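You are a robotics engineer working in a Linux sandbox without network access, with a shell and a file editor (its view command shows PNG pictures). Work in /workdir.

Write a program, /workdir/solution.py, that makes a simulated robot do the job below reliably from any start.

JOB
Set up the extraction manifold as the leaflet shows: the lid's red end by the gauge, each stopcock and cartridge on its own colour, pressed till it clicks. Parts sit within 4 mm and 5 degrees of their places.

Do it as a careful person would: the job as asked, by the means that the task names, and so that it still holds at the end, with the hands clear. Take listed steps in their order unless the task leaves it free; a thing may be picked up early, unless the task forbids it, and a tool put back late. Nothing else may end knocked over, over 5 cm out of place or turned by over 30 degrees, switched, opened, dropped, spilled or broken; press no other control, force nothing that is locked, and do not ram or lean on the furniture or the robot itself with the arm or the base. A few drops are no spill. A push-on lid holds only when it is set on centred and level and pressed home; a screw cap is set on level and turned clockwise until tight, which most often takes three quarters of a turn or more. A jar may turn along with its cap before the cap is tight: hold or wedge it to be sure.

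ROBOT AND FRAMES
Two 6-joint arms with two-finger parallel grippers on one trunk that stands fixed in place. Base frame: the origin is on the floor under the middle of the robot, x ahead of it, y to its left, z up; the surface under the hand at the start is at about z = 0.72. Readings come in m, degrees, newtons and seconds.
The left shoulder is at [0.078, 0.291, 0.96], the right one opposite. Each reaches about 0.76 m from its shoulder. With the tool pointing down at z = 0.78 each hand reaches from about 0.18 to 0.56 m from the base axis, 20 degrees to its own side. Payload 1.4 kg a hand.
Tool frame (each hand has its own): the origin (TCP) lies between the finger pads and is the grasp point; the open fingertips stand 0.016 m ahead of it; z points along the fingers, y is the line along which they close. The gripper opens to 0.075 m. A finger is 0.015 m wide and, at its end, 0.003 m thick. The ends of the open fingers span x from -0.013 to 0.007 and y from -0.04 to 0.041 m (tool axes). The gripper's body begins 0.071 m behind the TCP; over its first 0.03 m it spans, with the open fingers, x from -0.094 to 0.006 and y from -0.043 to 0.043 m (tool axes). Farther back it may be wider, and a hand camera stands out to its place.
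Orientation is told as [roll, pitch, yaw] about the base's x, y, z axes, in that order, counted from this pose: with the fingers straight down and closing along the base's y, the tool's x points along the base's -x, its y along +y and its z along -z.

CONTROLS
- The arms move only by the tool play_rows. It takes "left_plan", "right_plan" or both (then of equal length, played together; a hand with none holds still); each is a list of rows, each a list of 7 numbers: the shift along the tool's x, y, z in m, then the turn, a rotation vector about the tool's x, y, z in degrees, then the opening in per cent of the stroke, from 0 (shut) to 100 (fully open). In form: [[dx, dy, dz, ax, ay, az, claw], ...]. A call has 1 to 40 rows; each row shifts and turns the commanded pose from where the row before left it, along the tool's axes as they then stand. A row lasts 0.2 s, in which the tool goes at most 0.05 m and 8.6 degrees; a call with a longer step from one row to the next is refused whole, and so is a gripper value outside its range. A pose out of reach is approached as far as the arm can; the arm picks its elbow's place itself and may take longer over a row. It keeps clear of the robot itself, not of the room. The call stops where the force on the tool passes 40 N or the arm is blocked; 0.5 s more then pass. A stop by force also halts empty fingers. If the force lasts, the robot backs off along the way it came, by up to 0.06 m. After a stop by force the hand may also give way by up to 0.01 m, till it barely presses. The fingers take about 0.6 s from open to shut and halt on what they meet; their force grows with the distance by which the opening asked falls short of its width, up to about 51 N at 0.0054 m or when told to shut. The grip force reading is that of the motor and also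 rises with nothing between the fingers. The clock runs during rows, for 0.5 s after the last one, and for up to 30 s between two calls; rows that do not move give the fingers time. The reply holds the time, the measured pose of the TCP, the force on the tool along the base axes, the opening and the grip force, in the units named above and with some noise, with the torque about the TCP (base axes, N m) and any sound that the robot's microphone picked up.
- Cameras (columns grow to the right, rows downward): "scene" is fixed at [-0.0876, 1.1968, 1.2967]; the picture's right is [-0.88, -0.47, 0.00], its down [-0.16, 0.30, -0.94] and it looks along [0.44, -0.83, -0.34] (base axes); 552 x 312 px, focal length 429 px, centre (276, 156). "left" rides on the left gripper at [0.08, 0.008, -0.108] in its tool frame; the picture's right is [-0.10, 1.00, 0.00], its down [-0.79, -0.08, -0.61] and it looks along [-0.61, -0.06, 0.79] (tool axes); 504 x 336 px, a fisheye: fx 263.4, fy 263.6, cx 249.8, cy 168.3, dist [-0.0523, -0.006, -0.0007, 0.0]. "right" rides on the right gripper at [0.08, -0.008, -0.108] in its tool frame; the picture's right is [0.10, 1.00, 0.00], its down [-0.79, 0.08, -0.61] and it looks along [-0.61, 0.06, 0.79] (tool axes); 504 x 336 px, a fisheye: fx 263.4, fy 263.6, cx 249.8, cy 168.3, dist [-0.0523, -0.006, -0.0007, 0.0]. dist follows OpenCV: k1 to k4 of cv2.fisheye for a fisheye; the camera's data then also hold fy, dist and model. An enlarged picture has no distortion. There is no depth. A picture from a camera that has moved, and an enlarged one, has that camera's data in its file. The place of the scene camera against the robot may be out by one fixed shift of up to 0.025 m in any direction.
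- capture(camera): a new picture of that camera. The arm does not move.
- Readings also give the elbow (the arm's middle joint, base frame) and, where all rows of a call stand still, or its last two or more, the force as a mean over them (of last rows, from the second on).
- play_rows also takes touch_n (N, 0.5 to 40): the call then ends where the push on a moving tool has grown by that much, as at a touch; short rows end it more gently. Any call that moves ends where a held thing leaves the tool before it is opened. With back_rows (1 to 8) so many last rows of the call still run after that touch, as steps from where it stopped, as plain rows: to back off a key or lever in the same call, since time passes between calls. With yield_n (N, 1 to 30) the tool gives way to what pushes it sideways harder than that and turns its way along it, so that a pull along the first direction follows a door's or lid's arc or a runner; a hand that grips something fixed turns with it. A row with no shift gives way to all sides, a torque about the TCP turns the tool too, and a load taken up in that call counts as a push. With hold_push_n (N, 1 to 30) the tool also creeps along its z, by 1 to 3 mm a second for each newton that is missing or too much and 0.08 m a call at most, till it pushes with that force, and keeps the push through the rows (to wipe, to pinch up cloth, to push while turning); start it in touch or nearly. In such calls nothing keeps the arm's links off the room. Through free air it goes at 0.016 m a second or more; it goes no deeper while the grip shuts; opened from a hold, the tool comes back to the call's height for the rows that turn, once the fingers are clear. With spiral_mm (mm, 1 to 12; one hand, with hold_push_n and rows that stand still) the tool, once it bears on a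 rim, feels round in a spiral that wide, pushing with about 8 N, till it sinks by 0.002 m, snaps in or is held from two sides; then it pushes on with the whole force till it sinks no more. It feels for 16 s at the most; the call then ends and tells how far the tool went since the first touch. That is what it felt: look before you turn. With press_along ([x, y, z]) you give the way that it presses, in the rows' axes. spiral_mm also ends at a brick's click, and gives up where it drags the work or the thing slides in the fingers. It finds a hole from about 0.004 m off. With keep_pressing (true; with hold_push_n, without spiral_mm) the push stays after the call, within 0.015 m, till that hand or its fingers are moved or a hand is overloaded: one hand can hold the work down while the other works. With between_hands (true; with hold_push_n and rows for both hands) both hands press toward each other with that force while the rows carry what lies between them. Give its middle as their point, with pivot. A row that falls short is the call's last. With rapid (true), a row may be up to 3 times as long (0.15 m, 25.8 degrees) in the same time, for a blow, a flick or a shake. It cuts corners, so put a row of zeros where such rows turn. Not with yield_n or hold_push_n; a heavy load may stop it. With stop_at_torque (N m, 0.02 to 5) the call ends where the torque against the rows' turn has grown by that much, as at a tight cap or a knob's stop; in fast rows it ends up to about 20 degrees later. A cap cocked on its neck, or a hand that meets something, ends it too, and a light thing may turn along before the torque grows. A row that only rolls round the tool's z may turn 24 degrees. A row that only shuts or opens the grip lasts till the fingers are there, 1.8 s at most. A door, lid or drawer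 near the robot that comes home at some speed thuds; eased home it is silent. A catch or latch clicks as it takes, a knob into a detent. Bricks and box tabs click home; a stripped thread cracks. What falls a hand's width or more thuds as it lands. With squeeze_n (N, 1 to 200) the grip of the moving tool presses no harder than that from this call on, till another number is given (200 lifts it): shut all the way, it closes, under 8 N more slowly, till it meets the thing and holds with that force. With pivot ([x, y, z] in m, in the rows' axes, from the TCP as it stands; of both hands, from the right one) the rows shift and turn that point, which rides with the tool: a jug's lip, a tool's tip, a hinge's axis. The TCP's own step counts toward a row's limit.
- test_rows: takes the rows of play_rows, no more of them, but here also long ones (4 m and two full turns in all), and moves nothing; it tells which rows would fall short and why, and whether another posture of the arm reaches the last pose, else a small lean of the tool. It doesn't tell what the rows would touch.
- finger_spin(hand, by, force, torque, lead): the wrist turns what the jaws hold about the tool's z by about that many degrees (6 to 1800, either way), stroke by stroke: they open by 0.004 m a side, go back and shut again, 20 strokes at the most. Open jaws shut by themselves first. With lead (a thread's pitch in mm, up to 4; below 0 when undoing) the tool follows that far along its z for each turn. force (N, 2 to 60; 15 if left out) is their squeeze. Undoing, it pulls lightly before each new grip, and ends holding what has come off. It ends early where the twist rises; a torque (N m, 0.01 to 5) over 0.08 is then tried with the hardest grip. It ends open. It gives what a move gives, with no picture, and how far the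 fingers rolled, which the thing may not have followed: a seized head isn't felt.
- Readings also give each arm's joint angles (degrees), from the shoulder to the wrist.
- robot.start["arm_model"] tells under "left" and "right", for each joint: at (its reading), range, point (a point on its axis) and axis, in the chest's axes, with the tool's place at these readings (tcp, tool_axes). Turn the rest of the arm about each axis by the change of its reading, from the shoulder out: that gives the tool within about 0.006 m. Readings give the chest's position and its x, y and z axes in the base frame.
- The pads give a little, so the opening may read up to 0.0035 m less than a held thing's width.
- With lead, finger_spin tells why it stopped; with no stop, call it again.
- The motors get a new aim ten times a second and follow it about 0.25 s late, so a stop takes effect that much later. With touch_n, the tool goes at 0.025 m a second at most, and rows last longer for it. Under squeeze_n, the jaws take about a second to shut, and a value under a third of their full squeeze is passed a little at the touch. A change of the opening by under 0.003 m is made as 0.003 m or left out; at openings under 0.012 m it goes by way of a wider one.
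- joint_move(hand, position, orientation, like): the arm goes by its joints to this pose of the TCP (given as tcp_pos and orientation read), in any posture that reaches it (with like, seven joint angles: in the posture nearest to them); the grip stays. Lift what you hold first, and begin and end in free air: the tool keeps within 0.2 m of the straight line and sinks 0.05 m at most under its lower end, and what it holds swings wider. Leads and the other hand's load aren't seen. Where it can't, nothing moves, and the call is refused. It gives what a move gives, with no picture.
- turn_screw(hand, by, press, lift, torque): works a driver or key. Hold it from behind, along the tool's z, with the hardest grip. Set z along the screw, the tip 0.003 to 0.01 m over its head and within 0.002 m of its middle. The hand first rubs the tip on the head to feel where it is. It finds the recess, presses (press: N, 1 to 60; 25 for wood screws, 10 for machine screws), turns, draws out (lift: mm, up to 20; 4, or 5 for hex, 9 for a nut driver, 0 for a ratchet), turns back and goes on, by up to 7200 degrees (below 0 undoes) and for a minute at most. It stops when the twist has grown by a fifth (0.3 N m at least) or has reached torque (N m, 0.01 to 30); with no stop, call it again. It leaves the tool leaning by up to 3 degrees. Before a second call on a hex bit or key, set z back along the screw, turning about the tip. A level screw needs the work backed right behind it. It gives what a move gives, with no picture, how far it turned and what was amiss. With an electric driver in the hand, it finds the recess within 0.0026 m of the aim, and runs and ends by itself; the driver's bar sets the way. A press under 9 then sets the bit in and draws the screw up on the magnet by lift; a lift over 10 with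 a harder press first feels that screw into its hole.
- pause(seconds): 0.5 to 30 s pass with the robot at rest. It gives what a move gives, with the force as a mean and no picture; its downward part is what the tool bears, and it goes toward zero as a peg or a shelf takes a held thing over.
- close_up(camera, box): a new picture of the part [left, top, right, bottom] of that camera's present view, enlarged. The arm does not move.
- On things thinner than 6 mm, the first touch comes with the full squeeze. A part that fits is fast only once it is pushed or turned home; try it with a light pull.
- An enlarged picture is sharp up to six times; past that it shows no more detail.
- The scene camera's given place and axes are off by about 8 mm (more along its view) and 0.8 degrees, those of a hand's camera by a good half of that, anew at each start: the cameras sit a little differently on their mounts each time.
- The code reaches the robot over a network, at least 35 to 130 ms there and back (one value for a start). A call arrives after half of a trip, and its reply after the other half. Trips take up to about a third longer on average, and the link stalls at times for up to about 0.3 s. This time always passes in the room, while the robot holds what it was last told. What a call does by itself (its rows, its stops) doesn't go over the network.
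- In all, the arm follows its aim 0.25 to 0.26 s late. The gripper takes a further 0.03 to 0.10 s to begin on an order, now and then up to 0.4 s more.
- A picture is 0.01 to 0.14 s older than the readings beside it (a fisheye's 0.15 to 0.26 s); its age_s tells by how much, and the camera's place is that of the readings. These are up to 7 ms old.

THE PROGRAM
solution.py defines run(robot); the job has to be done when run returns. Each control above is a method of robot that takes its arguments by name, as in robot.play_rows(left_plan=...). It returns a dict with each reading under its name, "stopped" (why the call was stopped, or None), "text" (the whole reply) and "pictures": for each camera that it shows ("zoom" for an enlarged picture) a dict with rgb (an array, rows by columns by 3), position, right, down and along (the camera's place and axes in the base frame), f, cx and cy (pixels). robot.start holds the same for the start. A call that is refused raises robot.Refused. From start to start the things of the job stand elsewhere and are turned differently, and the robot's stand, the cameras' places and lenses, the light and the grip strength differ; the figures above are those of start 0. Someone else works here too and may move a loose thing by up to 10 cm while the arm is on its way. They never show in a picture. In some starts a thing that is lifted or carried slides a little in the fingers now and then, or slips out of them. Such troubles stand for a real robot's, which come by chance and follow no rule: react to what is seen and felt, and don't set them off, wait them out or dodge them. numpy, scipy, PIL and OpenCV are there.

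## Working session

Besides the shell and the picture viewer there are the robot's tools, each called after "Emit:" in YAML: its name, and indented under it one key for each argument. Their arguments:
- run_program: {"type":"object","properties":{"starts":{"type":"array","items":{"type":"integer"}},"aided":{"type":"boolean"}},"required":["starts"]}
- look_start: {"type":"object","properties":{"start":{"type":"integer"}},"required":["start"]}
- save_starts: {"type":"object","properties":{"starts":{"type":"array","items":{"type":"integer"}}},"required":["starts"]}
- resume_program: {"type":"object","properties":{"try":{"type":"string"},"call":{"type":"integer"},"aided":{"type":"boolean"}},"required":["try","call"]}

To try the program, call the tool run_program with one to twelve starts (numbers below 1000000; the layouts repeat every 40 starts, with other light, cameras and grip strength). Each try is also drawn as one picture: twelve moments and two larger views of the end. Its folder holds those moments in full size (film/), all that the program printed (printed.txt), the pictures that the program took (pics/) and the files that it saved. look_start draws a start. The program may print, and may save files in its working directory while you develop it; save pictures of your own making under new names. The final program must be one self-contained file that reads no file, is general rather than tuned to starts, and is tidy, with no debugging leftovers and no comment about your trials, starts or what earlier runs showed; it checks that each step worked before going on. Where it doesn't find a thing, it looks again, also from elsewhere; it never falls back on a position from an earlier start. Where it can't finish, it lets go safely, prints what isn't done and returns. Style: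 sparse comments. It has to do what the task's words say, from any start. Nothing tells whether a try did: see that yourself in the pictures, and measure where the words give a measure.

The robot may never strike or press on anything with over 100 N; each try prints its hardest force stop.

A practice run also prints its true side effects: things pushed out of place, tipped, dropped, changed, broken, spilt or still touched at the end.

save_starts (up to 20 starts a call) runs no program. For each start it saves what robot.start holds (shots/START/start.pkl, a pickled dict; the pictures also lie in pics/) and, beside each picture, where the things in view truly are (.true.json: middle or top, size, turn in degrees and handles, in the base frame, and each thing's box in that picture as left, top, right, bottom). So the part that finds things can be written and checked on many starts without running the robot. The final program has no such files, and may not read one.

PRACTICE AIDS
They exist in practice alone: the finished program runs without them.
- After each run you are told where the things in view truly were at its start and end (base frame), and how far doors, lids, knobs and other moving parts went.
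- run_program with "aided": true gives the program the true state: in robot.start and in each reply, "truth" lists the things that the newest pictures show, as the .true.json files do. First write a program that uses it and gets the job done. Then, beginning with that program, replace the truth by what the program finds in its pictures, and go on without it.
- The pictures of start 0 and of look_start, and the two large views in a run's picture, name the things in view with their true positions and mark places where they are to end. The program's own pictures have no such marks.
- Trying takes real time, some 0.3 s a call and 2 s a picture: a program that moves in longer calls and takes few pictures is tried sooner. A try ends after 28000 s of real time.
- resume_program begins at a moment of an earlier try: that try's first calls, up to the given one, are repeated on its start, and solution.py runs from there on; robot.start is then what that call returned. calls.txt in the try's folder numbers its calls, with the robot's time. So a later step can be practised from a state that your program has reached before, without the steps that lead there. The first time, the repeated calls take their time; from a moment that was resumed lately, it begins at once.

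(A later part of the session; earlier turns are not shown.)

```bash
cd /workdir && cat src/75_hands.py src/80_job.py
```

```text
# ---------------------------------------------------------------- picking and putting

WEIGHT = {"carrier": 2.8, "lid": 4.2}
HOVER = 0.014
# How far off a thing's lower end may be and still go in.
PLAY = {"carrier": 0.003, "vial": 0.0014, "stopcock": 0.001, "cartridge": 0.002}
PECKS = [np.zeros(3)] * 2 + [radius * heading(angle * DEG) for radius, angles in ((1.3, (0, 180, 60, 240, 120, 300)), (2.5, (30, 210, 90, 270)))
                             for angle in angles]


def overtop(thing, tool):
    """How far the thing stands above the fingertips."""
    return max(thing.corners[:, 2].max() - apply(tool, TIP_CORNERS)[:, 2].min(), 0)


def hover_over(arm, thing, tool):
    above, slack = reachable(arm, shifted(tool, (overtop(thing, tool) + np.array([[0.035], [0.025], [0.015], [0.005]])) * EZ))
    return above[np.argmax(slack > -2 * DEG)]


class Hands(Eyes):
    def best_gap(self, arm, thing, tool, width):
        """The opening that leaves the fingers most room on both their sides."""
        gaps = opening(thing.kind, width, thing.upright) + np.arange(0, 0.013, 0.002)
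        room = self.space(thing).clearance(*arm_spheres(arm, np.tile(arm.ik(tool)[0], (len(gaps), 1)), gaps))
        return gaps[np.minimum(room, (gaps - gaps[0]) / 2 + 0.001).argmax()]

    # -- picking

    def look_at(self, arm, thing, leg, earlier=()):
        """Spots the thing; a round one that turns out to be rolled is still taken from the same side."""
        before, view = thing.pose, self.spot(arm, thing, earlier)
        spin = spin_between(before, thing.pose) if thing.kind in LYING else 0
        leg.grasp, leg.hold = flat(0, 0, 0, -spin) @ [leg.grasp, leg.hold]
        return view, abs(spin)

    def approach(self, thing, plan):
        """Brings a hand over the thing for the grip that plan() gives, and has it look from there."""
        view = None
        for count in range(4):
            leg, spin = plan(), 0
            arm, goal = leg.arm, thing.pose @ leg.grasp
            note_leg(leg)
            hover = hover_over(arm, thing, goal)
            fresh = view and view.arm is arm and span(arm.q, hover) < 0.08
            if not fresh:
                self.forget_corrections()
            self.travel(arm, hover, self.best_gap(arm, thing, goal, leg.width))
            if not fresh:
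                view, spin = self.look_at(arm, thing, leg)
            change = twist_of(thing.pose @ leg.grasp @ inv(goal), goal[:3, 3])
            if norm(change[:3]) < 0.005 and norm(change[3:]) < 8 * DEG and (count or spin < 15 * DEG):
                return leg, view
        raise Failed(f"the {thing} keeps moving")

    def pick(self, thing, plan):
        leg, view = self.approach(thing, plan)
        arm, goal = leg.arm, thing.pose @ leg.grasp
        arm.glide(shifted(goal, (overtop(thing, goal) + 0.005) * EZ))
        self.look_at(arm, thing, leg, [view])
        goal = thing.pose @ leg.grasp
        height = apply(goal, PADS)[2]
        arm.take_aim(shifted(goal, (apply(arm.tool, PADS)[2] - height) * EZ), PADS, 0.0012, 2 * DEG, 3)
        arm.rise(height + 0.003 - apply(arm.tool, PADS)[2], 0.006)
        arm.take_aim(goal, PADS, 0.0015, 2.5 * DEG, 2)
        if thing.upright:
            arm.dip(PADS, height)
            arm.settle(PADS, height)
        else:
            arm.dip(PADS, height - apply(goal, TIP_CORNERS)[:, 2].min() + thing.corners[:, 2].min() - 0.0025)
        # The pads square the thing up, but leave it as it lay along them.
        miss = twist_of(inv(arm.tool) @ goal, PADS) * (1, 0, 1, 0, 1, 0)
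        arm.width, arm.clicked = leg.width, False
        arm.grip(0, 6)
        note("shut", arm.gap, 1000 * miss[:3], miss[4] / DEG)
        if arm.emptied or arm.gap > leg.width + 0.003:
            raise Failed(f"the fingers did not close on the {thing}")
        lift, thing.host, thing.depth, thing.fast = thing.depth + 0.02, None, 0.0, False
        arm.hold(thing, arm.tool @ motion(miss, PADS) @ inv(leg.hold))
        arm.weight = WEIGHT.get(thing.kind, 0.0)
        arm.rise(lift + 0.003 * arm.weight)
        self.check_hold(arm)
        return leg

    # -- putting

    def best_seat(self, arm, stations):
        """The station, turned if it may be, that suits the grip best."""
        thing, space, least, chosen = arm.held, self.space(arm.held), np.inf, None
        for station in sorted(stations, key=lambda s: np.min(s.cost)):
            if np.min(station.cost) < least:
                spins = SPINS if thing.kind in LYING and station.free_turn else SPINS[:1]
                grips = Grips(arm.grasp[None], np.array([arm.width]), 0, 0, spins)
                costs = station.cost + visit_costs(arm, thing.kind, grips, station, space, 0.3, 1)[0]
                if costs.min() < least:
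                    least, chosen = costs.min(), replace(station, local=station.local @ spins[costs.argmin()])
        if not chosen:
            raise Failed(f"the {thing} can't be set down with this grip")
        note("seat", least, chosen.host, yaw_of(chosen.local) / DEG, chosen.drop)
        return chosen

    def post_helper(self, arm, station):
        """The other hand looks at the opening from the side."""
        aside = unit(arm.tool[:3, 1] * (1, 1, 0))
        return self.watch([arm.other], station.mouth + 0.004 * EZ,
                          lambda way: abs(unit(way * (1, 1, 0)) @ aside) - 1.5 * norm(way) - 1.5 * abs(unit(way)[:, 2] - 0.55))

    def put(self, arm, stations):
        thing, helper = arm.held, None
        self.forget_corrections()

        def hover():
            return arm.above(arm.tool_for(station, station.depth), arm.tip, HOVER + 0.002 * arm.weight)

        for _ in range(3):
            station = self.best_seat(arm, stations)
            self.travel(arm, hover())
            if station.depth:
                helper = self.post_helper(arm, station)
                self.sight(arm, helper, thing, station)
            if span(arm.q, hover()) < 0.025:
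                break
        if station.depth:
            (self.tilt_in if thing.kind == "lid" else self.enter)(arm, helper, station)
        self.lower(arm, station)
        if station.clicks and not arm.clicked:
            self.click(arm, station)
        self.release(arm, station)
        if station.depth and not thing.fast:
            self.check_seat(arm, helper, thing, station)

    def enter(self, arm, helper, station):
        """Dips the held thing's end into its opening; where it lands on the rim, looks and aims anew."""
        thing, play = arm.held, PLAY[arm.held.kind]
        for count, peck in enumerate(PECKS):
            if count:
                for height in 0.01, 0.014:
                    if (thing.at() - station.mouth)[2] < 0.005:
                        arm.dip(arm.tip, station.mouth[2] + height)
                self.sight(arm, helper, thing, station)
            goal = shifted(arm.tool_for(station, station.depth), play * peck)
            if arm.take_aim(goal, arm.tip, 0.4 * play, 0.7 * DEG if arm.weight else 1.3 * DEG) > 2.5 * play:
                self.sight(arm, helper, thing, station)
                arm.take_aim(shifted(arm.tool_for(station, station.depth), play * peck), arm.tip, 0.4 * play, 1.3 * DEG)
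            arm.dip(arm.tip, station.mouth[2] - 0.0045)
            note("dipped", 1000 * (thing.at() - station.mouth))
            deeper = shifted(arm.tool, max(station.mouth[2] - 0.011 - thing.at()[2], -0.008) * EZ)
            arm.press(deeper, -(5 if thing.kind in PARTS else 0.5) * EZ, arm.tip)
            miss = thing.at() - station.mouth
            note("PECK", thing.kind, station.host.kind, count, 1000 * miss)
            if arm.clicked or miss[2] < -0.004 and norm(miss[:2]) < 0.006:
                return
        raise Failed(f"the {thing} did not go in")

    def tilt_in(self, arm, helper, station):
        """Feels for the tank's rim, sets one corner of the lid in, slides it against the walls there and levels it."""
        lid, frame = arm.held, station.pose[:3, :3]
        askew = max((turned(arm.tool_for(station, station.depth), yaw * DEG * EZ, station.mouth) for yaw in (-9, 9)),
                    key=lambda T: arm.ik(T)[1])
        arm.glide(shifted(askew, 0.008 * EZ), 0.005)
        arm.press(askew, -7 * EZ, arm.tip, 5)
        note("rim", 1000 * (lid.at() - station.mouth))
        arm.correct(np.clip((station.mouth - lid.at())[2], -0.006, 0.006) * EZ)
        arm.rise(0.01, 0.005)
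        for count, (x, y) in enumerate(CHANCE.permutation(list(product((1, -1), repeat=2)))):
            def tool(height, offset, tilt):
                place = turned(arm.tool_for(station, station.depth), tilt * frame @ (-5 * y, 2 * x, 0) * DEG, station.mouth)
                return shifted(place, frame @ (-x * offset, -y * offset, height))

            if count:
                arm.glide(tool(0.02, 0, 0), 0.005, False)
            arm.glide(tool(0.015, 0.004, 1), 0.005)
            arm.take_aim(tool(0, 0.004, 1), arm.tip, 0.0012, 0.6 * DEG, 3)
            arm.dip(arm.tip, station.mouth[2])
            for height, offset, tilt, push in ((0, 0.003, 1, (0, 4 * y, -2)), (0, 0, 1, (4 * x, 3 * y, -2)),
                                               (-0.009, 0, 0, (2 * x, 2 * y, -4)), (-0.009, 0, 0, (0, 0, -7))):
                arm.press(tool(height, offset, tilt), frame @ push, arm.tip, 4)
                miss = twist_of(inv(station.pose) @ lid.pose, np.zeros(3))
                note("tilting", x, y, 1000 * miss[:3], miss[3:] / DEG)
            if miss[2] < 0.0028 and norm(miss[:2]) < 0.012:
                return
        raise Failed("the lid did not go in")

    def lower(self, arm, station):
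        """Lowers the held thing till it rests."""
        thing = arm.held
        for peck in PECKS[1:8]:
            lean = cross(peck, EZ) * 1.7 * DEG
            goal = turned(arm.tool_for(station, 0), lean, station.pose[:3, 3] + 0.05 * EZ)
            if thing.at()[2] - station.pose[2, 3] > 0.004:
                arm.glide(goal, 0.007, False)
            if station.drop or station.clicks:
                return
            arm.press(goal, -(3 + arm.weight) * EZ, arm.tip, 2)
            note("lowered", 1000 * (thing.at() - station.pose[:3, 3]))
            if thing.at()[2] - station.pose[2, 3] < 0.005 or not station.depth:
                return
            arm.rise(0.009)
        raise Failed(f"the {thing} did not go right down")

    def click(self, arm, station):
        """Presses ever harder till the thing clicks."""
        with suppress(Failed):
            for force in 8, 14, 18, 23, 28:
                stopped = arm.press(arm.tool_for(station, 0), -force * EZ, arm.tip)
                miss = arm.held.at() - station.pose[:3, 3]
                note("press", force, hardest_push(arm, arm.q), 1000 * miss, stopped)
                if arm.clicked or "force" in (stopped or "") or norm(miss[:2]) > 0.008 or miss[2] < -0.012:
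                    break
        if not arm.clicked:
            raise Failed(f"the {arm.held} did not click")

    def release(self, arm, station):
        thing, arm.held, arm.weight = arm.held, None, 0.0
        slip = (thing.kind in SIGNS) * (thing.at() - station.seat[:3, 3]) * (1, 1, 0)
        thing.pose, thing.fast = shifted(station.seat, slip), arm.clicked
        thing.host, thing.depth = station.host, station.depth + station.drop
        if not station.drop:
            arm.press(shifted(arm.tool_for(station, 0), slip), np.zeros(3), arm.tip, 2)
        arm.grip(self.best_gap(arm, thing, arm.tool, arm.width), 4)
        arm.rise(overtop(thing, arm.tool) + 0.012)

    def check_seat(self, arm, helper, thing, station):
        place = self.sight(arm, helper, thing, station)
        if place is None:
            thing.host = None
            raise Missing(thing)
        miss = twist_of(inv(thing.pose) @ place, np.zeros(3))
        note("SEATED", thing, 1000 * miss[:3], miss[3:] / DEG)
        if thing.kind in LYING and station.holds(replace(thing, pose=place)):
            place = thing.pose @ flat(0, 0, 0, spin_between(thing.pose, place))
        thing.pose = place

    def shove(self, thing):
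        """Pushes or pulls a thing that can't be gripped to a better place, with the shut fingertips."""
        arm, start, way, length = plan_shove(thing, self.arms, self.space(thing))
        self.forget_corrections()
        self.travel(arm, hover_over(arm, thing, start))
        before, weight = thing.centre, WEIGHT.get(thing.kind, 0)
        self.spot(arm, thing)
        if norm(thing.centre - before) < 0.008:
            start = shifted(start, thing.centre - before)
            arm.grip(0, 4)
            arm.glide(shifted(start, (overtop(thing, start) + 0.005) * EZ))
            arm.glide(start, 0.005, False)
            arm.press(start, -weight * EZ, PADS)
            arm.press(shifted(start, length * way), weight * (0.7 * way - EZ), PADS, 12)
            note("shoved", way, length, 1000 * (arm.tool - start)[:3, 3])
            self.relocate(thing, shifted(thing.pose, (arm.tool - start)[:3, 3] * (1, 1, 0)))
            arm.rise(overtop(thing, arm.tool) + 0.02)
            thing.lost = True

    def recover(self):
        """After a mishap, empty hands open and all hands back away."""
        for arm in self.arms:
            if arm.held and arm.emptied:
                arm.held.lost, arm.held, arm.weight = True, None, 0.0
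            if not arm.held and not arm.claw:
                arm.grip(max(arm.gap, arm.width) + 0.008, 4)
            self.withdraw(arm)
# ---------------------------------------------------------------- the job

STEPS = ("carrier", "vial", "lid", "stopcock", "cartridge")
FLOOR = 0.009


class Job(Hands):
    def need(self, kind, colour=UNKNOWN):
        """The thing as it is known; one that hasn't been seen yet counts as lost."""
        if not self.the(kind, colour):
            self.things.append(Thing(kind, flat(0.45, 0, TABLE, 0), colour, lost=True))
        return self.the(kind, colour)

    def found(self, kind):
        if self.need(kind).lost:
            self.search(self.the(kind))
        return self.the(kind)

    def vacant(self, stations, thing):
        return [s for s in stations if all(norm(t.at() - s.pose[:3, 3]) > 0.012 for t in self.others(thing) if t.kind in LYING)]

    def port(self, colour):
        return Station(self.the("lid"), flat(row(0.035)[colour], 0, 0.023, 0), 0.009, 1)

    def stops(self, thing):
        """Handy places to set the thing down for a new grip: its rack's holes, its port, or across the tank's rim."""
        rack = self.the(thing.kind + " rack")
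        if thing.kind == "lid":
            return [Station(self.the("tank"), flat(x, 0, 0.118, yaw * DEG), 0, 0.5)
                    for x in (-0.05, 0, 0.05) for yaw in range(0, 360, 15) if 25 < yaw % 180 < 155]
        holes = [Station(rack, flat(x, 0, SEAT[thing.kind], 0), SUNK[thing.kind], 1) for x in row(0.04) if rack and not rack.lost]
        return self.vacant(holes, thing) + ([self.port(thing.colour)] if thing.kind == "stopcock" else [])

    def spots(self, thing):
        return self.stops(thing) + free_spots(thing, self.space(thing), 36)

    def refuges(self, thing, cost=0.0):
        """Where to leave a thing that can't go to its goal; at worst on its end, to fall over."""
        spots = [replace(s, cost=s.cost + cost) for s in self.spots(thing)]
        return spots + [Station(None, pose(None, s.pose[:3, 3]), 0, cost + 30) for s in spots if not s.upright]

    def plan(self, thing, goals, whim, limit):
        legs = []
        for relays in self.stops, self.spots:
            if not legs or legs[0].cost > 10 + whim:
                legs += filter(None, [route(thing, goals, lambda: relays(thing), self.arms, self.space(thing), whim, limit)])
        if not legs:
            raise Stuck(f"the {thing} can't be reached")
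        return legs[-1]

    def holder(self, thing):
        return next((arm for arm in self.arms if arm.held is thing), None)

    def carry(self, thing, goals, mishaps, limit):
        """One leg of the thing's way. After a mishap with the thing in hand, it is tried again or set down in turn."""
        aims, cost = goals if mishaps % 2 else [], 10
        if not self.holder(thing):
            leg = self.pick(thing, lambda: self.plan(thing, goals, 0.6 * mishaps, limit))
            aims, cost = goals if leg.station in goals else [leg.station], leg.cost + 6
        self.put(self.holder(thing), aims + self.refuges(thing, cost))

    def catch_up(self, thing, goals):
        """Finds the thing again, and whatever else has to be known to move it."""
        for host in [t for t in self.things if t.lost and t.kind in SIGNS and t is not thing]:
            with suppress(Stuck):
                self.search(host)
            for t in self.stack(host):
                t.lost = False
        if thing.lost:
            self.search(thing, goals + self.stops(thing))

    def move(self, thing, shoves, limit):
        """Takes the thing to its place, in as many legs as it takes; tells whether it got there.

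        Where all its grips cost more than the limit it is shoved first, so many times at most."""
        note("==", thing, shoves, limit)
        goals, mishaps, troubled, stuck = self.goals(thing), 0, False, False
        for _ in range(10 + 2 * shoves):
            try:
                if troubled:
                    self.recover()
                troubled = False
                self.catch_up(thing, goals)
                if any(goal.holds(thing) for goal in goals):
                    note_checkpoint(self, thing)
                    return True
                if stuck:
                    self.shove(thing)
                    shoves, stuck = shoves - 1, False
                else:
                    self.carry(thing, goals, mishaps, limit)
            except Stuck as trouble:
                note("STUCK", trouble)
                if stuck or not shoves or thing.lost:
                    break
                stuck = True
            except (Failed, self.robot.Refused) as trouble:
                note("TROUBLE", trouble, thing.centre)
                mishaps, troubled, stuck = mishaps + 1, True, False
        self.let_go()
        return any(goal.holds(thing) for goal in goals)

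    def let_go(self):
        """Sets down whatever is still held; at worst right where it is."""
        for last in False, False, True:
            with suppress(Failed, self.robot.Refused):
                self.recover()
                for arm in self.arms:
                    if arm.held and last:
                        thing, arm.held = arm.held, None
                        arm.rise(TABLE + 0.002 - thing.corners[:, 2].min())
                        thing.lost, arm.weight = True, 0.0
                        self.recover()
                    elif arm.held:
                        self.put(arm, self.refuges(arm.held))

    # -- the leaflet's steps

    def goals(self, thing):
        if thing.kind == "carrier":
            return [Station(self.found("tank"), flat(0, 0, FLOOR + drop, yaw), 0.118 - FLOOR - drop, 100 * drop, drop=drop)
                    for drop in (0, 0.01, 0.02, 0.03) for yaw in (0, math.pi)]
        if thing.kind == "vial":
            return self.vacant([Station(self.the("carrier"), flat(x, 0, 0.004, 0), 0.063) for x in row(0.035)], thing)[:2]
        if thing.kind == "lid":
            return [Station(self.the("tank"), flat(0, 0, 0.109, 0), 0.009)]
        if thing.kind == "stopcock":
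            port = replace(self.port(thing.colour), cost=0, clicks=True)
            return [replace(port, free_turn=False), replace(port, cost=12)]
        return [Station(self.the("stopcock", thing.colour), flat(0, 0, 0.032, 0), 0.009, clicks=True)]

    def members(self, kind):
        if kind == "vial":
            self.found("vial rack")
            return [t for t in self.things if t.kind == "vial"]
        return [self.need(kind, colour) for colour in (range(6) if kind in PARTS else [UNKNOWN])]

    def place(self, things):
        """Brings all these things to their places, the easy ones first."""
        for shoves, daring in (0, 1), (0, 1), (4, 1.3), (3, 99):
            things = [t for t in things if not self.move(t, shoves, daring * (6 if t.kind in LYING else 2.6))]
        if things:
            raise Failed("not in place: " + ", ".join(map(str, things)))

    def park(self):
        self.let_go()
        for arm in self.arms:
            with suppress(Failed, self.robot.Refused):
                self.travel(arm, RETREATS[1], STROKE)


def run(robot):
    job, steps = Job(robot), list(STEPS)
    try:
        job.survey()
        while steps:
            job.place(job.members(steps[0]))
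            steps.pop(0)
        print("The manifold is set up.")
    except (Failed, robot.Refused) as trouble:
        print(f"Stopped ({trouble}). Steps not done: {', '.join(steps)}.")
    job.park()
```

```bash
cd /workdir && cat src/40_fit.py src/50_find.py
```

```text
# ------------------------------------------------------- fitting shapes to pictures

DRAWS = np.random.default_rng(0).normal(size=(600, 6)) * (np.arange(600) > 5)[:, None]


@dataclass(eq=False)
class Thing:
    kind: str
    pose: np.ndarray
    colour: int = UNKNOWN
    host: "Thing" = None
    depth: float = 0.0
    lost: bool = False
    fast: bool = False

    def __str__(self):
        return self.kind if self.colour == UNKNOWN else f"{COLOURS[self.colour]} {self.kind}"

    @property
    def shape(self):
        return SHAPES[self.kind]

    @property
    def solids(self):
        own = self.shape.solids
        return replace(own, pose=self.pose @ own.pose, paint=np.where(own.paint == OWN, self.colour, own.paint))

    @property
    def hull(self):
        return replace(HULLS[self.kind], pose=self.pose @ HULLS[self.kind].pose)

    @property
    def axis(self):
        return self.pose[:3, 2]

    @property
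    def upright(self):
        return self.pose[2, 2] > 0.7

    @property
    def root(self):
        return self.host.root if self.host else self

    def at(self, z=0.0, x=0.0, y=0.0):
        return apply(self.pose, [x, y, z])

    @property
    def centre(self):
        return self.at(EXTENT[self.kind][2] / 2)

    @property
    def corners(self):
        return apply(self.pose, np.array(list(product((-0.5, 0.5), (-0.5, 0.5), (0, 1)))) * EXTENT[self.kind])

    def moved(self, change):
        return replace(self, pose=change @ self.pose)


def edge_strength(inner, outer, inside, outside, step):
    """From 0 to 1: how much two colours (hsv) and the step between them look like an edge between these paints."""
    suits = likeness(np.where(inner == GLASS, UNKNOWN, inner), inside) * likeness(outer, outside)
    coloured = (inner >= 0) & (inner < WHITE) | (inner == GLASS) | (inner == BRASS)
    suits *= 1 - 0.9 * (coloured & (inner != outer)) * likeness(inner, outside)
    suits *= (inside[..., 2] < outside[..., 2]) | ~np.isin(inner, (DARK, AMBER, GLASS)) | np.isin(outer, (DARK, AMBER))
    return (0.03 + suits) * step ** 2 / (step ** 2 + 0.1 ** 2)


class Outline:
    """The edges of a thing that a view should show, and the steps in colour found across them."""

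    def __init__(self, thing, view, others, reach=0.0):
        shape, own = thing.shape, thing.solids
        here, onward = shape.edges(apply(inv(thing.pose), view.eye))
        P = own.points(shape.k, here)
        pixels = view.project(P)
        along = view.project(own.points(shape.k, onward)) - pixels
        keep = np.flatnonzero((shape.lot < norm(along) / 5) & view.sees(pixels))
        keep = keep[in_sight(P[keep], view.eye, *view.other_arm)]
        P, pixels, k = P[keep], pixels[keep], shape.k[keep]
        normal = unit(along[keep] @ [[0, 1], [-1, 0]])

        scene = Solids.join([own] + [t.hull if t.kind == "tank" else t.solids for t in others])
        depth, hit, face = (a.reshape(2, -1) for a in scene.cast(view.eye, view.rays(np.r_[pixels - normal, pixels + normal])))
        flip = (hit[1] == k) & (hit[0] != k)
        normal[flip] *= -1
        depth, hit, face = (np.where(flip, a[::-1], a) for a in (depth, hit, face))
        distance = norm(P - view.eye)
        shown = (hit[0] == k) & ((hit[1] != k) | (face[0] != face[1])) & (depth[1] > distance - 0.003 - 3 * distance / view.lens.f[0])
        paint = np.where((hit < 0) | (hit >= len(own)) & (scene.paint[hit] == GLASS), UNKNOWN, scene.paint[hit])
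        alike = paint[0] == paint[1]
        shown &= ~alike | (((face[0] != face[1]) | own.mark[k] | (depth[1] > distance + 0.004)) & (paint[0] != GLASS))

        self.view, self.k, self.points = view, k[shown], P[shown]
        self.pixels, self.normal, self.paint = pixels[shown], normal[shown], paint[:, shown]
        self.scale = view.lens.f[0] / norm(thing.centre - view.eye)
        if reach and len(self):
            self._find_steps(int(np.clip(reach * self.scale, 3, 45)) + 3)

    def __len__(self):
        return len(self.k)

    def _find_steps(self, span):
        ticks = np.arange(-span, span + 1.0)
        line = self.pixels[:, None] + ticks[:, None] * self.normal[:, None]
        aside = self.normal[:, None] @ [[0, 1], [-1, 0]]
        rgb = sum(sample(self.view.balanced, line + s * aside) for s in (-1, 0, 1)) / 3
        slope = norm(rgb[:, 2:] - rgb[:, :-2])
        before, peak, after = slope[:, :-2], slope[:, 1:-1], slope[:, 2:]
        hsv, seen = hsv_of(rgb), self.view.sees(line)
        tops = (peak > before) & (peak >= after) & seen[:, :-4] & seen[:, 4:]
        self.strength = tops * edge_strength(*self.paint[:, :, None], hsv[:, :-4], hsv[:, 4:], peak)
        self.places = ticks[2:-2] + np.clip((after - before) / (4 * peak - 2 * (after + before) + 1e-9), -0.5, 0.5)

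    def misses(self, pixels, blur):
        """For the edge points at these pixels: how far off the likeliest step is, and its weight."""
        miss = self.places - ((pixels - self.pixels) * self.normal).sum(1)[:, None]
        score = self.strength / (1 + (miss / blur) ** 2) ** 2
        chosen = np.arange(len(self)), score.argmax(1)
        return miss[chosen], score[chosen]

    def scores(self, pixels=None):
        return self.misses(self.pixels if pixels is None else pixels, 2 + 0.00015 * self.scale)[1]

    def agreement(self, changes, blur):
        """For each rigid change of the thing, the summed strength of the blurred picture's steps under its edges."""
        few, width = slice(None, None, len(self) // 70 + 1), max(blur * self.scale, 1.2)
        image = cv2.blur(self.view.balanced, (int(0.75 * width) * 2 + 1,) * 2)
        pixels = self.view.project(self.points[few] @ changes[:, :3, :3].transpose(0, 2, 1) + changes[:, None, :3, 3])
        inside, outside = (sample(image, pixels + side * width * self.normal[few]) for side in (-1, 1))
        strength = edge_strength(*self.paint[:, few], hsv_of(inside), hsv_of(outside), norm(outside - inside) * 0.7)
        return len(self) * (strength * self.view.sees(pixels)).mean(1)


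def spread_matrix(shift, spin, frame=np.eye(3)):
    """The information in a guess of a pose that is good to these shifts and turns along the frame's axes."""
    B = np.kron(np.eye(2), frame)
    return B @ np.diag(np.r_[np.ones(3) * shift, np.ones(3) * spin] ** -2.0) @ B.T


def outlines_of(group, view, others, reach=0.0):
    outlines = [Outline(t, view, others + [u for u in group if u is not t], reach) for t in group]
    return [o for o in outlines if len(o)]


def likeliest(group, prior, views, others):
    """The rigid change of these things, among many drawn from the prior, that best lays their edges on those seen."""
    outlines = [o for view in views for o in outlines_of(group, view, others)]
    spread, leaders = np.linalg.cholesky(inv(prior)), np.zeros((6, 6))
    for count, shrink, blur in (600, 1.2, 0.002), (240, 0.35, 0.0012), (120, 0.12, 0.0007):
        trials = np.tile(leaders, (count // 6, 1)) + shrink * DRAWS[:count]
        changes = motion(trials @ spread.T, group[0].centre)
        score = sum(o.agreement(changes, blur) for o in outlines) / (sum(map(len, outlines)) + 30) - 0.004 * norm(trials) ** 2
        leaders = trials[np.argsort(-score)[:6]]
    return changes[score.argmax()]


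@dataclass
class Fit:
    thing: Thing
    change: np.ndarray
    scores: list
    views: list

    @property
    def quality(self):
        return sum(s.sum() for s in self.scores) / (sum(map(len, self.scores)) + 5)


STEADY, FIXED, LOOSE = (spread_matrix(*spread) for spread in ((0.0003, 0.001), (1e-6, 1e-6), (0.003, 0.012)))


def fit_all(groups, priors, views, others, reach, changes=None):
    """Moves rigid groups of things, and the cameras, till the things' edges lie on those in the views.

    The priors, and the changes to begin from, are those of the groups and then those of the views."""
    n, centres = len(groups), [group[0].centre for group in groups] + [view.eye for view in views]
    changes = np.array(changes or [np.eye(4)] * len(centres))
    for near in reach, reach / 2.5, reach / 6:
        placed, begun, outlines = [[t.moved(c) for t in group] for group, c in zip(groups, changes)], inv(changes), []
        for k, i in product(range(n), range(n, len(centres))):
            rest = others + [t for group in placed if group is not placed[k] for t in group]
            outlines += [(k, i, o) for o in outlines_of(placed[k], views[i - n].moved(changes[i]), rest, 1.5 * near)]
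        for blur in near * np.array([1, 0.8, 0.6, 0.45]):
            H, scores = np.zeros((6 * len(centres),) * 2), [[np.zeros(0) for _ in views] for _ in groups]
            g = -np.concatenate([prior @ twist_of(*at) for prior, *at in zip(priors, changes, centres)])
            pivots, now = [apply(*at) for at in zip(changes, centres)], [v.moved(c) for v, c in zip(views, changes[n:])]
            for k, prior in enumerate(priors):
                H[6 * k:6 * k + 6, 6 * k:6 * k + 6] = prior
            for k, i, o in outlines:
                view, P = now[i - n], apply(changes[k] @ begun[k], o.points)
                pixels = view.project(P)
                miss, score = o.misses(pixels, max(blur * o.scale, 1.2 + 0.0001 * o.scale))
                scores[k][i - n] = np.r_[scores[k][i - n], o.scores(pixels)]
                move = np.einsum("ni,nij->nj", o.normal, view.lens.slope(view.local(P))) @ view.pose[:3, :3].T
                J = np.hstack([move, cross(P - pivots[k], move), -move, cross(pivots[i] - P, move)])
                weight = score / (0.6 + 0.0001 * o.scale) ** 2 / (1 + len(P) / 60)
                both = np.r_[6 * k:6 * k + 6, 6 * i:6 * i + 6]
                H[np.ix_(both, both)] += J.T @ (J * weight[:, None])
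                g[both] += J.T @ (miss * weight)
            changes = np.array([motion(*step) for step in zip(np.linalg.solve(H, g).reshape(-1, 6), pivots)]) @ changes
    return [Fit(group[0].moved(change), change, s, now) for group, change, s in zip(groups, changes, scores)]


def fit(group, prior, views, others, reach, start=np.eye(4)):
    """The last view is taken to be right, unless there are many."""
    plays = [STEADY] * (len(views) - 1) + [STEADY if len(views) > 3 else FIXED]
    return fit_all([group], [prior] + plays, views, others, reach, [start] + [np.eye(4)] * len(views))[0]


def best(fits):
    return max(fits, key=lambda found: found.quality, default=None)


def locate(group, prior, views, others):
    """The better of two fits: from where the things are thought to be, and from the likeliest place round there."""
    found = fit(group, prior, views, others, 0.003)
    if found.quality < 0.75:
        found = best([found, fit(group, prior, views, others, 0.002, likeliest(group, prior, views, others))])
    return found


def best_roll(stopcock, views, others):
    """The stopcock turned about its axis to where its handle shows, or at least isn't missed."""
    def worth(place):
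        outlines = [o for v in views for o in outlines_of([replace(stopcock, pose=place)], v, others, 0.001)]
        shown = sum((o.misses(o.pixels, 2 + 0.0005 * o.scale)[1] - 0.35)[(o.paint == WHITE).any(0)].sum() for o in outlines)
        return shown - abs(spin_between(stopcock.pose, place))

    places = stopcock.pose @ pose(turn(2, np.arange(-180, 180, 15) * DEG))
    return replace(stopcock, pose=max(places[places[:, 2, 1] < 0.3], key=worth))


def pinpoint(group, prior, views, others):
    """Like locate, with any turn of a stopcock about its axis."""
    found = locate(group, prior, views, others)
    if group[0].kind == "stopcock":
        found = fit([best_roll(found.thing, views, others)], prior, views, others, 0.002)
    return found
# ---------------------------------------------------------------- finding things

BENCH = ((0.2, -0.66), (0.82, 0.76))
CELL = 0.003
LIGHT, SHADE, PIT, HULL, BRIGHT = range(20, 25)


def spots(cue, z, size, xs, ys=(0,), weight=1.0):
    return [((cue, z, size), x, y, weight / len(xs) / len(ys)) for x in xs for y in ys]


# What gives each big thing away from above: its body (cue, height, weight), and its spots.
SIGNS = {
    "lid": (LIGHT, 15, 1, [s for colour, x in enumerate(row(35)) for s in spots(colour, 32, 15, [x], weight=0.3)]),
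    "carrier": (LIGHT, 4, 1, spots(PIT, 67, 14, row(35), weight=2)),
    "vial rack": (SHADE, 30, 1, spots(PIT, 92, 14, row(40), weight=2)),
    "tank": (HULL, 0, 1, spots(PIT, 4, 13, (-104, 104), (-35, 35), 2)),
    "stopcock rack": (SHADE, 18, 1.5, spots(PIT, 18, 7, row(40), weight=4)),
    "cartridge rack": (SHADE, 25, 1, spots(PIT, 30, 13, row(40), weight=2) + spots(BRIGHT, 56, 8, row(40), weight=0.8)),
}


def slid(image, x, y):
    """The map as it is that far off, in millimetres."""
    move = np.array([[1, 0, -x / CELL / 1000], [0, 1, -y / CELL / 1000]])
    return cv2.warpAffine(image, move, image.shape[::-1], flags=cv2.INTER_NEAREST, borderMode=cv2.BORDER_REPLICATE)


class Overhead:
    """Maps of level planes, as the views show them on average."""

    def __init__(self, views, region, floor=TABLE):
        self.views, self.floor, self.planes, self.maps = views, floor, {}, {}
        self.xy = np.stack(np.meshgrid(*(a + CELL * np.arange((b - a) // (4 * CELL) * 4) for a, b in zip(*region))), -1)

    def plane(self, height):
        if height not in self.planes:
            coarse = cv2.resize(self.xy, None, fx=0.25, fy=0.25)
            P = np.dstack([coarse, np.full(coarse.shape[:2], self.floor + height / 1000)])
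            self.planes = dict([*self.planes.items()][-2:] + [(height, [])])
            for v in self.views:
                away = norm(P - v.eye)
                weight = np.clip(1.3 - away / 0.6, 0, 1) ** 2 * (v.eye[2] - P[..., 2] > 0.35 * away)
                fine = cv2.resize(np.dstack([v.project(P), weight]).astype(np.float32), None, fx=4, fy=4)
                where = v.sees(fine[..., :2]) & (fine[..., 2] > 0)
                if where.any():
                    self.planes[height].append((where, fine[where, 2], hsv_of(sample(v.balanced, fine[where, :2]))))
        return self.planes[height]

    def map(self, cue, height, size=3):
        key = cue, height, size
        if key not in self.maps:
            self.maps[key] = self._map(*key)
        return self.maps[key]

    def _map(self, cue, height, size):
        if cue == PIT:
            light = self.map(LIGHT, height)
            rim = np.min([slid(light, *size * heading(a)[:2]) for a in np.arange(0, 360, 30) * DEG], 0)
            return cv2.dilate(np.clip(rim - self.map(LIGHT, height, size // 2), 0, 0.4), np.ones((2 + size // 10,) * 2))
        if size > 3:
            return cv2.GaussianBlur(self.map(cue, height), (0, 0), size / 3000 / CELL)
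        if cue == HULL:
            return self.map(GLASS, 4) * self.map(GLASS, 110)
        if cue == BRIGHT:
            return np.max([self.map(colour, height) for colour in range(6)], 0)
        if cue == SHADE:
            return np.clip(-self.map(LIGHT, height), 0, 0.4)
        total, weights = np.zeros((2,) + self.xy.shape[:2], np.float32)
        for where, weight, hsv in self.plane(height):
            total[where] += weight * (np.minimum(hsv[:, 2] * (1 - hsv[:, 1] / 2), 1.5) - 1 if cue == LIGHT else likeness(cue, hsv))
            weights[where] += weight
        return total / (weights + 0.03)

    def peaks(self, score, least):
        tops = (score == cv2.dilate(score, np.ones((7, 7)))) & (score > least)
        return [(s, *xy) for s, xy in zip(score[tops], self.xy[tops])]

    def search(self, kind, count, others):
        """The likeliest places and turns of a big thing, clear of the others."""
        free, found = (self.xy[..., 0] > 0.255).astype(np.float32), []
        cue, height, weight, marks = SIGNS[kind]
        length, width = 1000 * EXTENT[kind][:2]
        body, along = self.map(cue, height, 10), row(length / 6)
        for other in others:
            local = abs((self.xy - other.pose[:2, 3]) @ other.pose[:2, :2])
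            free[(local < np.array(EXTENT[other.kind][:2]) / 2 + 0.008).all(-1)] = 0
        for yaw in np.arange(0, 360 if kind == "lid" else 180, 2) * DEG:
            R = turn(2, yaw)[:2, :2]

            def mean(image, xs, ys):
                return sum(slid(image, *R @ (x, y)) for x in xs for y in ys) / len(xs) / len(ys)

            sides = np.maximum(*(mean(body, along, [s * (width / 2 + 12)]) for s in (1, -1)))
            ends = mean(body, (-length / 2 - 12, length / 2 + 12), [0])
            score = weight * (mean(body, along, (12 - width / 2, width / 2 - 12)) - 0.7 * sides - 0.3 * ends)
            score += sum(share * mean(self.map(*key), [x], [y]) for key, x, y, share in marks)
            score *= mean(free, (-80, 0, 80), [0]) > 0.99
            found += [(*peak, yaw) for peak in self.peaks(score, max(0.6 * score.max(), 0.05))]
        kept = []
        for _, x, y, yaw in sorted(found, reverse=True):
            if len(kept) < count and all(math.hypot(x - a, y - b) > 0.02 or abs(wrap(2 * (yaw - c))) > 0.5 for a, b, c in kept):
                kept.append((x, y, yaw))
        return [flat(x, y, self.floor, yaw) for x, y, yaw in kept]


def best_views(thing, views, count):
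    """The views that show the thing largest and from above."""
    def worth(v):
        points = apply(thing.pose, np.array(list(product((-0.5, 0, 0.5), [0], (0, 1)))) * EXTENT[thing.kind])
        away = v.eye - thing.centre
        return v.sees(v.project(points)).mean() ** 2 * min(v.lens.f[0], 600) / norm(away) * max(unit(away)[2], 0) ** 0.5
    return [v for w, v in sorted(((worth(v), v) for v in views), key=lambda pair: pair[0])[-count:] if w > 50]


def best_fit(guesses, views, others, prior, reach, count=4):
    return best([fit([g], prior(g), best_views(g, views, count), others, reach) for g in guesses])


def on_bench(thing):
    return spread_matrix((0.02, 0.02, 0.003), (0.002, 0.002, 0.2))


def upright(thing):
    return spread_matrix((0.003, 0.003, 0.001), (0.03, 0.03, 1))


def lying(thing):
    return spread_matrix((0.001, 0.01, 0.01), (0.3, 0.01, 0.6), frame_along(thing.axis, EZ))


def find_big(kind, overhead, others):
    guesses = [Thing(kind, place) for place in overhead.search(kind, 5 if "rack" in kind else 2, others)]
    found = best_fit(guesses, overhead.views, others, on_bench, 0.008, 6)
    if found and kind == "tank":
        def gauge_light(tank):
            gauge = apply(tank.pose, GAUGE / 1000)
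            return np.mean([sample(v.balanced, v.project(gauge)).mean() for v in overhead.views if v.sees(v.project(gauge))] + [1])
        tank = min(found.thing, replace(found.thing, pose=found.thing.pose @ flat(0, 0, 0, math.pi)), key=gauge_light)
        found = best_fit([tank], overhead.views, others, on_bench, 0.004, 8)
    return found


def laid(kind, colour, x, y, yaw, roll, floor):
    """A part on its side, with the middle of its colour at x and y."""
    middle, height, slope = LYING[kind]
    R = turn(2, yaw) @ turn(1, math.pi / 2 - slope) @ turn(2, roll + math.pi)
    return Thing(kind, pose(R, (x, y, floor + height) - R[:, 2] * middle), colour)


def find_lying(kinds, colour, overhead, others):
    """Fits of parts to the patches of this colour that no known thing accounts for."""
    patches = overhead.map(AMBER if colour == UNKNOWN else colour, 9)
    found = []
    for _, x, y in sorted(overhead.peaks(cv2.GaussianBlur(patches, (0, 0), 2), 0.3), reverse=True)[:4]:
        near = (norm(overhead.xy - (x, y)) < 0.024) * np.maximum(patches - 0.25, 0)
        points, weights = overhead.xy[near > 0], near[near > 0]
        x, y = np.average(points, 0, weights)
        long = np.linalg.eigh(np.cov(points.T, aweights=weights, ddof=0))[1][:, 1]
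        guesses = [laid(kind, colour, x, y, math.atan2(long[1], long[0]) + flip, roll, overhead.floor) for kind in kinds
                   for flip in (0, math.pi) for roll in ((0.5, 2.6) if kind == "stopcock" else (0,))]
        found.append(best_fit(guesses, overhead.views, others, lying, 0.005, 3))
    return found


def find_standing(kind, colour, overhead, rack, others):
    patches = overhead.map(colour, round(1000 * (SEAT[kind] + LYING[kind][0])) + 4, 6)
    shown = {x: patches.flat[norm(overhead.xy - rack.at(x=x)[:2]).argmin()] for x in row(0.04)}
    guesses = [Thing(kind, rack.pose @ flat(x, 0, SEAT[kind], yaw), colour, rack, SUNK[kind]) for x in shown if shown[x] > 0.25
               for yaw in ((0, math.pi) if kind == "stopcock" else (0,))]
    return [best_fit(guesses, overhead.views, others, upright, 0.003)] if guesses else []
```

```bash
cd /workdir && cat src/90_dev.py exp/w.py; cat exp/e.py; cat sm.py lg.sh; cat t51.py
```

```text
import pickle, time, traceback, glob, sys
np.set_printoptions(precision=2, suppress=True, linewidth=200)
DEV = dict(n=0, t=0.0, keys=None, calls=0, aims=None, log=None, last=[], t0=time.time())


def note(*a):
    line = " ".join([f"[{DEV['t']:.0f}]"] + [f"{x:.4g}" if isinstance(x, (float, np.floating)) else str(x) for x in a])
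    DEV['last'] = DEV['last'][-1:] + [line]
    print(line, file=DEV['log'] or sys.stdout, flush=True)


def note_aims(arm, aims):
    DEV['aims'] = dict(aim0=arm.aim, motor0=arm.motor, aims=np.array(aims), who=sys._getframe(2).f_code.co_name)


def note_nudge(arm, miss, change):
    note("  nudge", 1000 * miss[:2], miss[3:] / DEG, "by", change / DEG)


def note_leg(leg):
    note("leg", leg.arm.side, leg.cost, "tilt", tilt_of(leg.grasp) / DEG, 1000 * leg.grasp[:3, 3], f"w{leg.width} to", leg.station.host, leg.station.pose[:3, 3])


def note_reply(r, plans):
    DEV['t'] = r['time_s']
    if DEV['t'] > DEV.get('limit', 1e9):
        raise TimeoutError('limit')
    if DEV['keys'] is None:
        DEV['keys'] = {l.split(':')[0] for l in r['text'].splitlines()} | {s + '_mean force' for s in SIDES} | {'stops so far'}
    for l in r['text'].splitlines():
        if l.split(':')[0] not in DEV['keys'] and 'joints allow' not in l:
            note("SAYS", l)
    with open("moves.pkl", "ab") as f:
        for arm in plans:
            pickle.dump(dict(DEV['aims'] or {}, t=DEV['t'], side=arm.side, aim=arm.aim, motor=arm.motor, way=arm.way, weight=arm.weight, force=r[arm.side + '_ft_force'],
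                             lead=arm.lead(arm.motor, arm.way), held=arm.held and arm.held.kind, stopped=r['stopped'], gap=arm.gap), f)
    DEV['aims'] = None


def overlay(view, things, others):
    im = view.rgb.copy()
    for o in outlines_of(things, view, others, 0.002):
        for p, s in zip(o.pixels, o.scores()):
            cv2.circle(im, np.round(p * 8).astype(int), 7, (0, 255, 255) if s > 0.3 else (255, 0, 255), -1, cv2.LINE_AA, 3)
    return im


def plain(t):
    return dict(vars(t), host=None)


def note_fit(label, things, fits, others, extra=(), views=None):
    DEV['n'] += 1
    n, views = DEV['n'], views or fits[0].views
    for thing, found in zip(things, fits):
        new = found.thing
        note(f"fit{n}", label, thing, f"q{found.quality:.2f}", *[f"{s.mean():.2f}/{len(s)}" for s in found.scores if len(s) and len(views) > 1], 1000 * (new.centre - thing.centre),
             rotvec(new.pose[:3, :3] @ thing.pose[:3, :3].T) / DEG)
    data, shown = [], [f.thing for f in fits] + [t.moved(fits[-1].change) for t in extra]
    for i, v in enumerate(views):
        cv2.imwrite(f"f{n:03d}_{label}{i}.jpg", overlay(v, shown, others)[..., ::-1], [1, 85])
        data.append(dict(png=cv2.imencode(".png", v.rgb, [16, 1])[1], lens=vars(v.lens).copy(), side=v.arm.side, motor=v.motor, way=v.way, gap=v.gap, other_arm=v.other_arm,
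                         q=v.q, pose=v.pose, mount=v.arm.mount, cast=v.arm.cast, base=v.arm.base, offset=v.arm.offset))
    with open("fits.pkl", "ab") as f:
        pickle.dump(dict(n=n, t=DEV['t'], label=label, thing=[plain(t) for t in things], found=[plain(t) for t in shown], q=[f.quality for f in fits],
                         views=data, others=[plain(t) for t in others]), f)


def note_search(thing, found, views, others):
    note_fit("search", [thing], [found] if found else [], others, (), views) if views else note("no views")


class Counted:
    def __init__(self, robot):
        self.robot, self.start, self.Refused = robot, robot.start, robot.Refused

    def __getattr__(self, name):
        def call(**k):
            DEV['calls'] += 1
            r = getattr(self.robot, name)(**k)
            DEV['stamp'] = r.get('time_s', DEV.get('stamp'))
            return r
        return call


def note_checkpoint(job, label):
    r = job.robot.pause(seconds=0.5)
    for a in job.arms:
        a.read(r)
    ref = lambda t: t and job.things.index(t)
    state = dict(things=[dict(vars(t), host=ref(t.host)) for t in job.things], posts=[astuple(p) for p in job.posts], marks=job.marks, time=r['time_s'], calls=DEV['calls'],
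                 arms=[{k: vars(v) if k == 'lens' else ref(v) if k == 'held' else v for k, v in vars(a).items() if k not in ('robot', 'reply', 'other')} for a in job.arms])
    pickle.dump(state, open(f"cp_{r['time_s']:.1f}.pkl", "wb"))
    note("CHECKPOINT", label, "call", DEV['calls'], f"cpu {time.process_time():.0f} wall {time.time() - DEV['t0']:.0f}")


def restore(robot, path=None):
    state = pickle.load(open(path or sorted(glob.glob(f"/workdir/runs/*_start{start_number()}*/cp_{robot.start['time_s']:.1f}.pkl"))[-1], "rb"))
    job = Job.__new__(Job)
    job.robot, job.things, job.posts, job.arms = robot, [Thing(**t) for t in state['things']], [Solids(*p) for p in state['posts']], []
    job.marks = state.get('marks', np.array([p.pose[0, :3, 3] + (p.size[0, 2] - 0.01) * EZ for p in job.posts]))
    for t in job.things:
        t.host = None if t.host is None else job.things[t.host]
    for d in state['arms']:
        a = Arm.__new__(Arm)
        a.__dict__.update(d, robot=robot, lens=Lens.__new__(Lens), held=None if d['held'] is None else job.things[d['held']])
        a.lens.__dict__.update(d['lens'])
        if robot:
            a.read(robot.start)
            a.anchor()
        job.arms.append(a)
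    job.arms[0].other, job.arms[1].other = job.arms[::-1]
    DEV['calls'] = state['calls']
    return job


def start_number():
    import re
    return int(re.search(r"start(\d+)", os.getcwd()).group(1))


def dev_run(robot, steps):
    DEV['log'] = open("log.txt", "w")
    robot = Counted(robot)
    try:
        if robot.start['time_s'] > 1:
            job = restore(robot)
        else:
            job = Job(robot)
            job.survey()
            note("things", len(job.things))
            note_checkpoint(job, "survey")
        steps(job)
    except Exception as e:
        traceback.print_exc(file=DEV['log'])
        print("EXC", repr(e), "after", DEV['last'][-1][:100])
    note("cpu", time.process_time())
whole_run = run
plain_move = Job.move


def capped_move(job, thing, shoves, limit):
    DEV['limit'] = min(DEV['t'] + (420 if thing.kind in SIGNS else 300), 2000)
    try:
        return plain_move(job, thing, shoves, limit)
    except TimeoutError:
        print("CAP", thing, round(DEV['t']))
        note("CAP", thing)
        if DEV['t'] > 2000 or thing.kind in SIGNS:
            raise
        DEV['limit'] = DEV['t'] + 100
        job.let_go()
        return True
    finally:
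        DEV['limit'] = 2100


Job.move = capped_move


def run(robot):
    def steps(job):
        for kind in STEPS:
            try:
                job.place([t for t in job.members(kind) if not t.fast and (kind != "cartridge" or job.the("stopcock", t.colour).fast)])
            except Failed as e:
                print("FAILED", e)
                if kind in SIGNS:
                    break
        job.park()
        print("DONE", round(DEV['t']))
    dev_run(robot, steps)
def run(robot):
    DEV['limit'] = 1000
    def steps(job):
        for kind, c in (("cartridge", 2), ("cartridge", 3), ("stopcock", 1), ("cartridge", 1), ("stopcock", 0)):
            job.move(job.the(kind, c), 2, 7)
    dev_run(robot, steps)
# one line a thing: python3 sm.py RUN [starts]
import sys,glob,re
run=sys.argv[1]
for d in sorted(glob.glob(f'/workdir/runs/{run}_start*'),key=lambda d:int(re.search(r'start(\d+)',d).group(1))):
    s=re.search(r'start(\d+)',d).group(1)
    if sys.argv[2:] and s not in sys.argv[2:]: continue
    out=[f'S{s}:']; pk=None; last=None
    try: L=open(d+'/log.txt').read().splitlines()
    except: print(s,'no log'); continue
    for l in L:
        m=re.match(r'\[(\d+)\] (\S+) ?(.*)',l)
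        if not m:
            if 'Error' in l: out.append(' !!'+l[:80])
            continue
        t,k,r=m.groups(); w=r.split(); x=None
        if k=='==': x=' |'+''.join(a[0] for a in w)+'@'+t
        elif k=='leg': x=f" {w[0][0]}{float(w[3]):.0f}".replace('-0','0')
        elif k=='PECK': x='.'
        elif k=='tilting': x=','
        elif k=='shut': x='^'
        elif k=='SEATED': x='*'
        elif k=='CHECKPOINT': x='OK' if w[0]!='survey' else ''
        elif k in('TROUBLE','STUCK'): x=' ['+re.sub(r'\[.*|the |\w+ (stopcock|cartridge) |vial |carrier |lid ','',r).strip()[:22]+']'
        elif k.startswith('fit') and w[0]=='search': x='?'
        elif k=='SAYS' and 'snap' not in r and 'so far' not in r: x=' <'+r[:28]+'>'
        elif k=='cpu': x=f' END@{t} cpu{float(w[0]):.0f}'
        if x and not (x==last and len(x)>1): out.append(x)
        if x: last=x
    print(''.join(out)[:int(__import__('os').environ.get('W',900))])
#!/bin/bash
# lg.sh RUN START FROM TO [grep -v pattern]
awk -v a=$3 -v b=$4 '{t=substr($1,2,length($1)-2)+0; if(t>=a&&t<=b) print}' /workdir/runs/$1_start$2/log.txt | grep -v "so far\|${5:-nudge\|arrived}" | sed 's/  */ /g; s/\[ /[/g; s/ \]/]/g' | cut -c1-${W:-170}
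from mock import *
for s in map(int,sys.argv[1:]):
    J=job_for(s); out=[]; t0=time.process_time()
    def nt(*a):
        n=len(out)
        if a[0]=='==': out.append(' |'+''.join(w[0] for w in str(a[1]).split()))
        if a[0]=='leg': out.append(f" {a[1][0]}{a[2]:.0f}t{a[4]:.0f}")
        if a[0]=='seat' and a[1]>5: out.append(f" SEAT{a[1]:.0f}")
        if a[0]=='press' and a[1]==7: out.append(f"P{a[2]:.0f}")
        if a[0]=='shoved': out.append(f" SHOVE{a[2]*1000:.0f}")
        if a[0]=='STUCK': out.append("?")
        if a[0]=='TROUBLE' and out.count(f" [{a[1]}]")<2: out.append(f" [{a[1]}]")
    M.note=nt
    try:
        for k in STEPS: J.place(J.members(k))
        J.park()
    except Failed as e: out.append(f" FAILED {e}")
    print(s,f"t{J.robot.t:.0f} pics{J.robot.pics} cpu{time.process_time()-t0:.0f}",''.join(out)[:900],flush=True)
```

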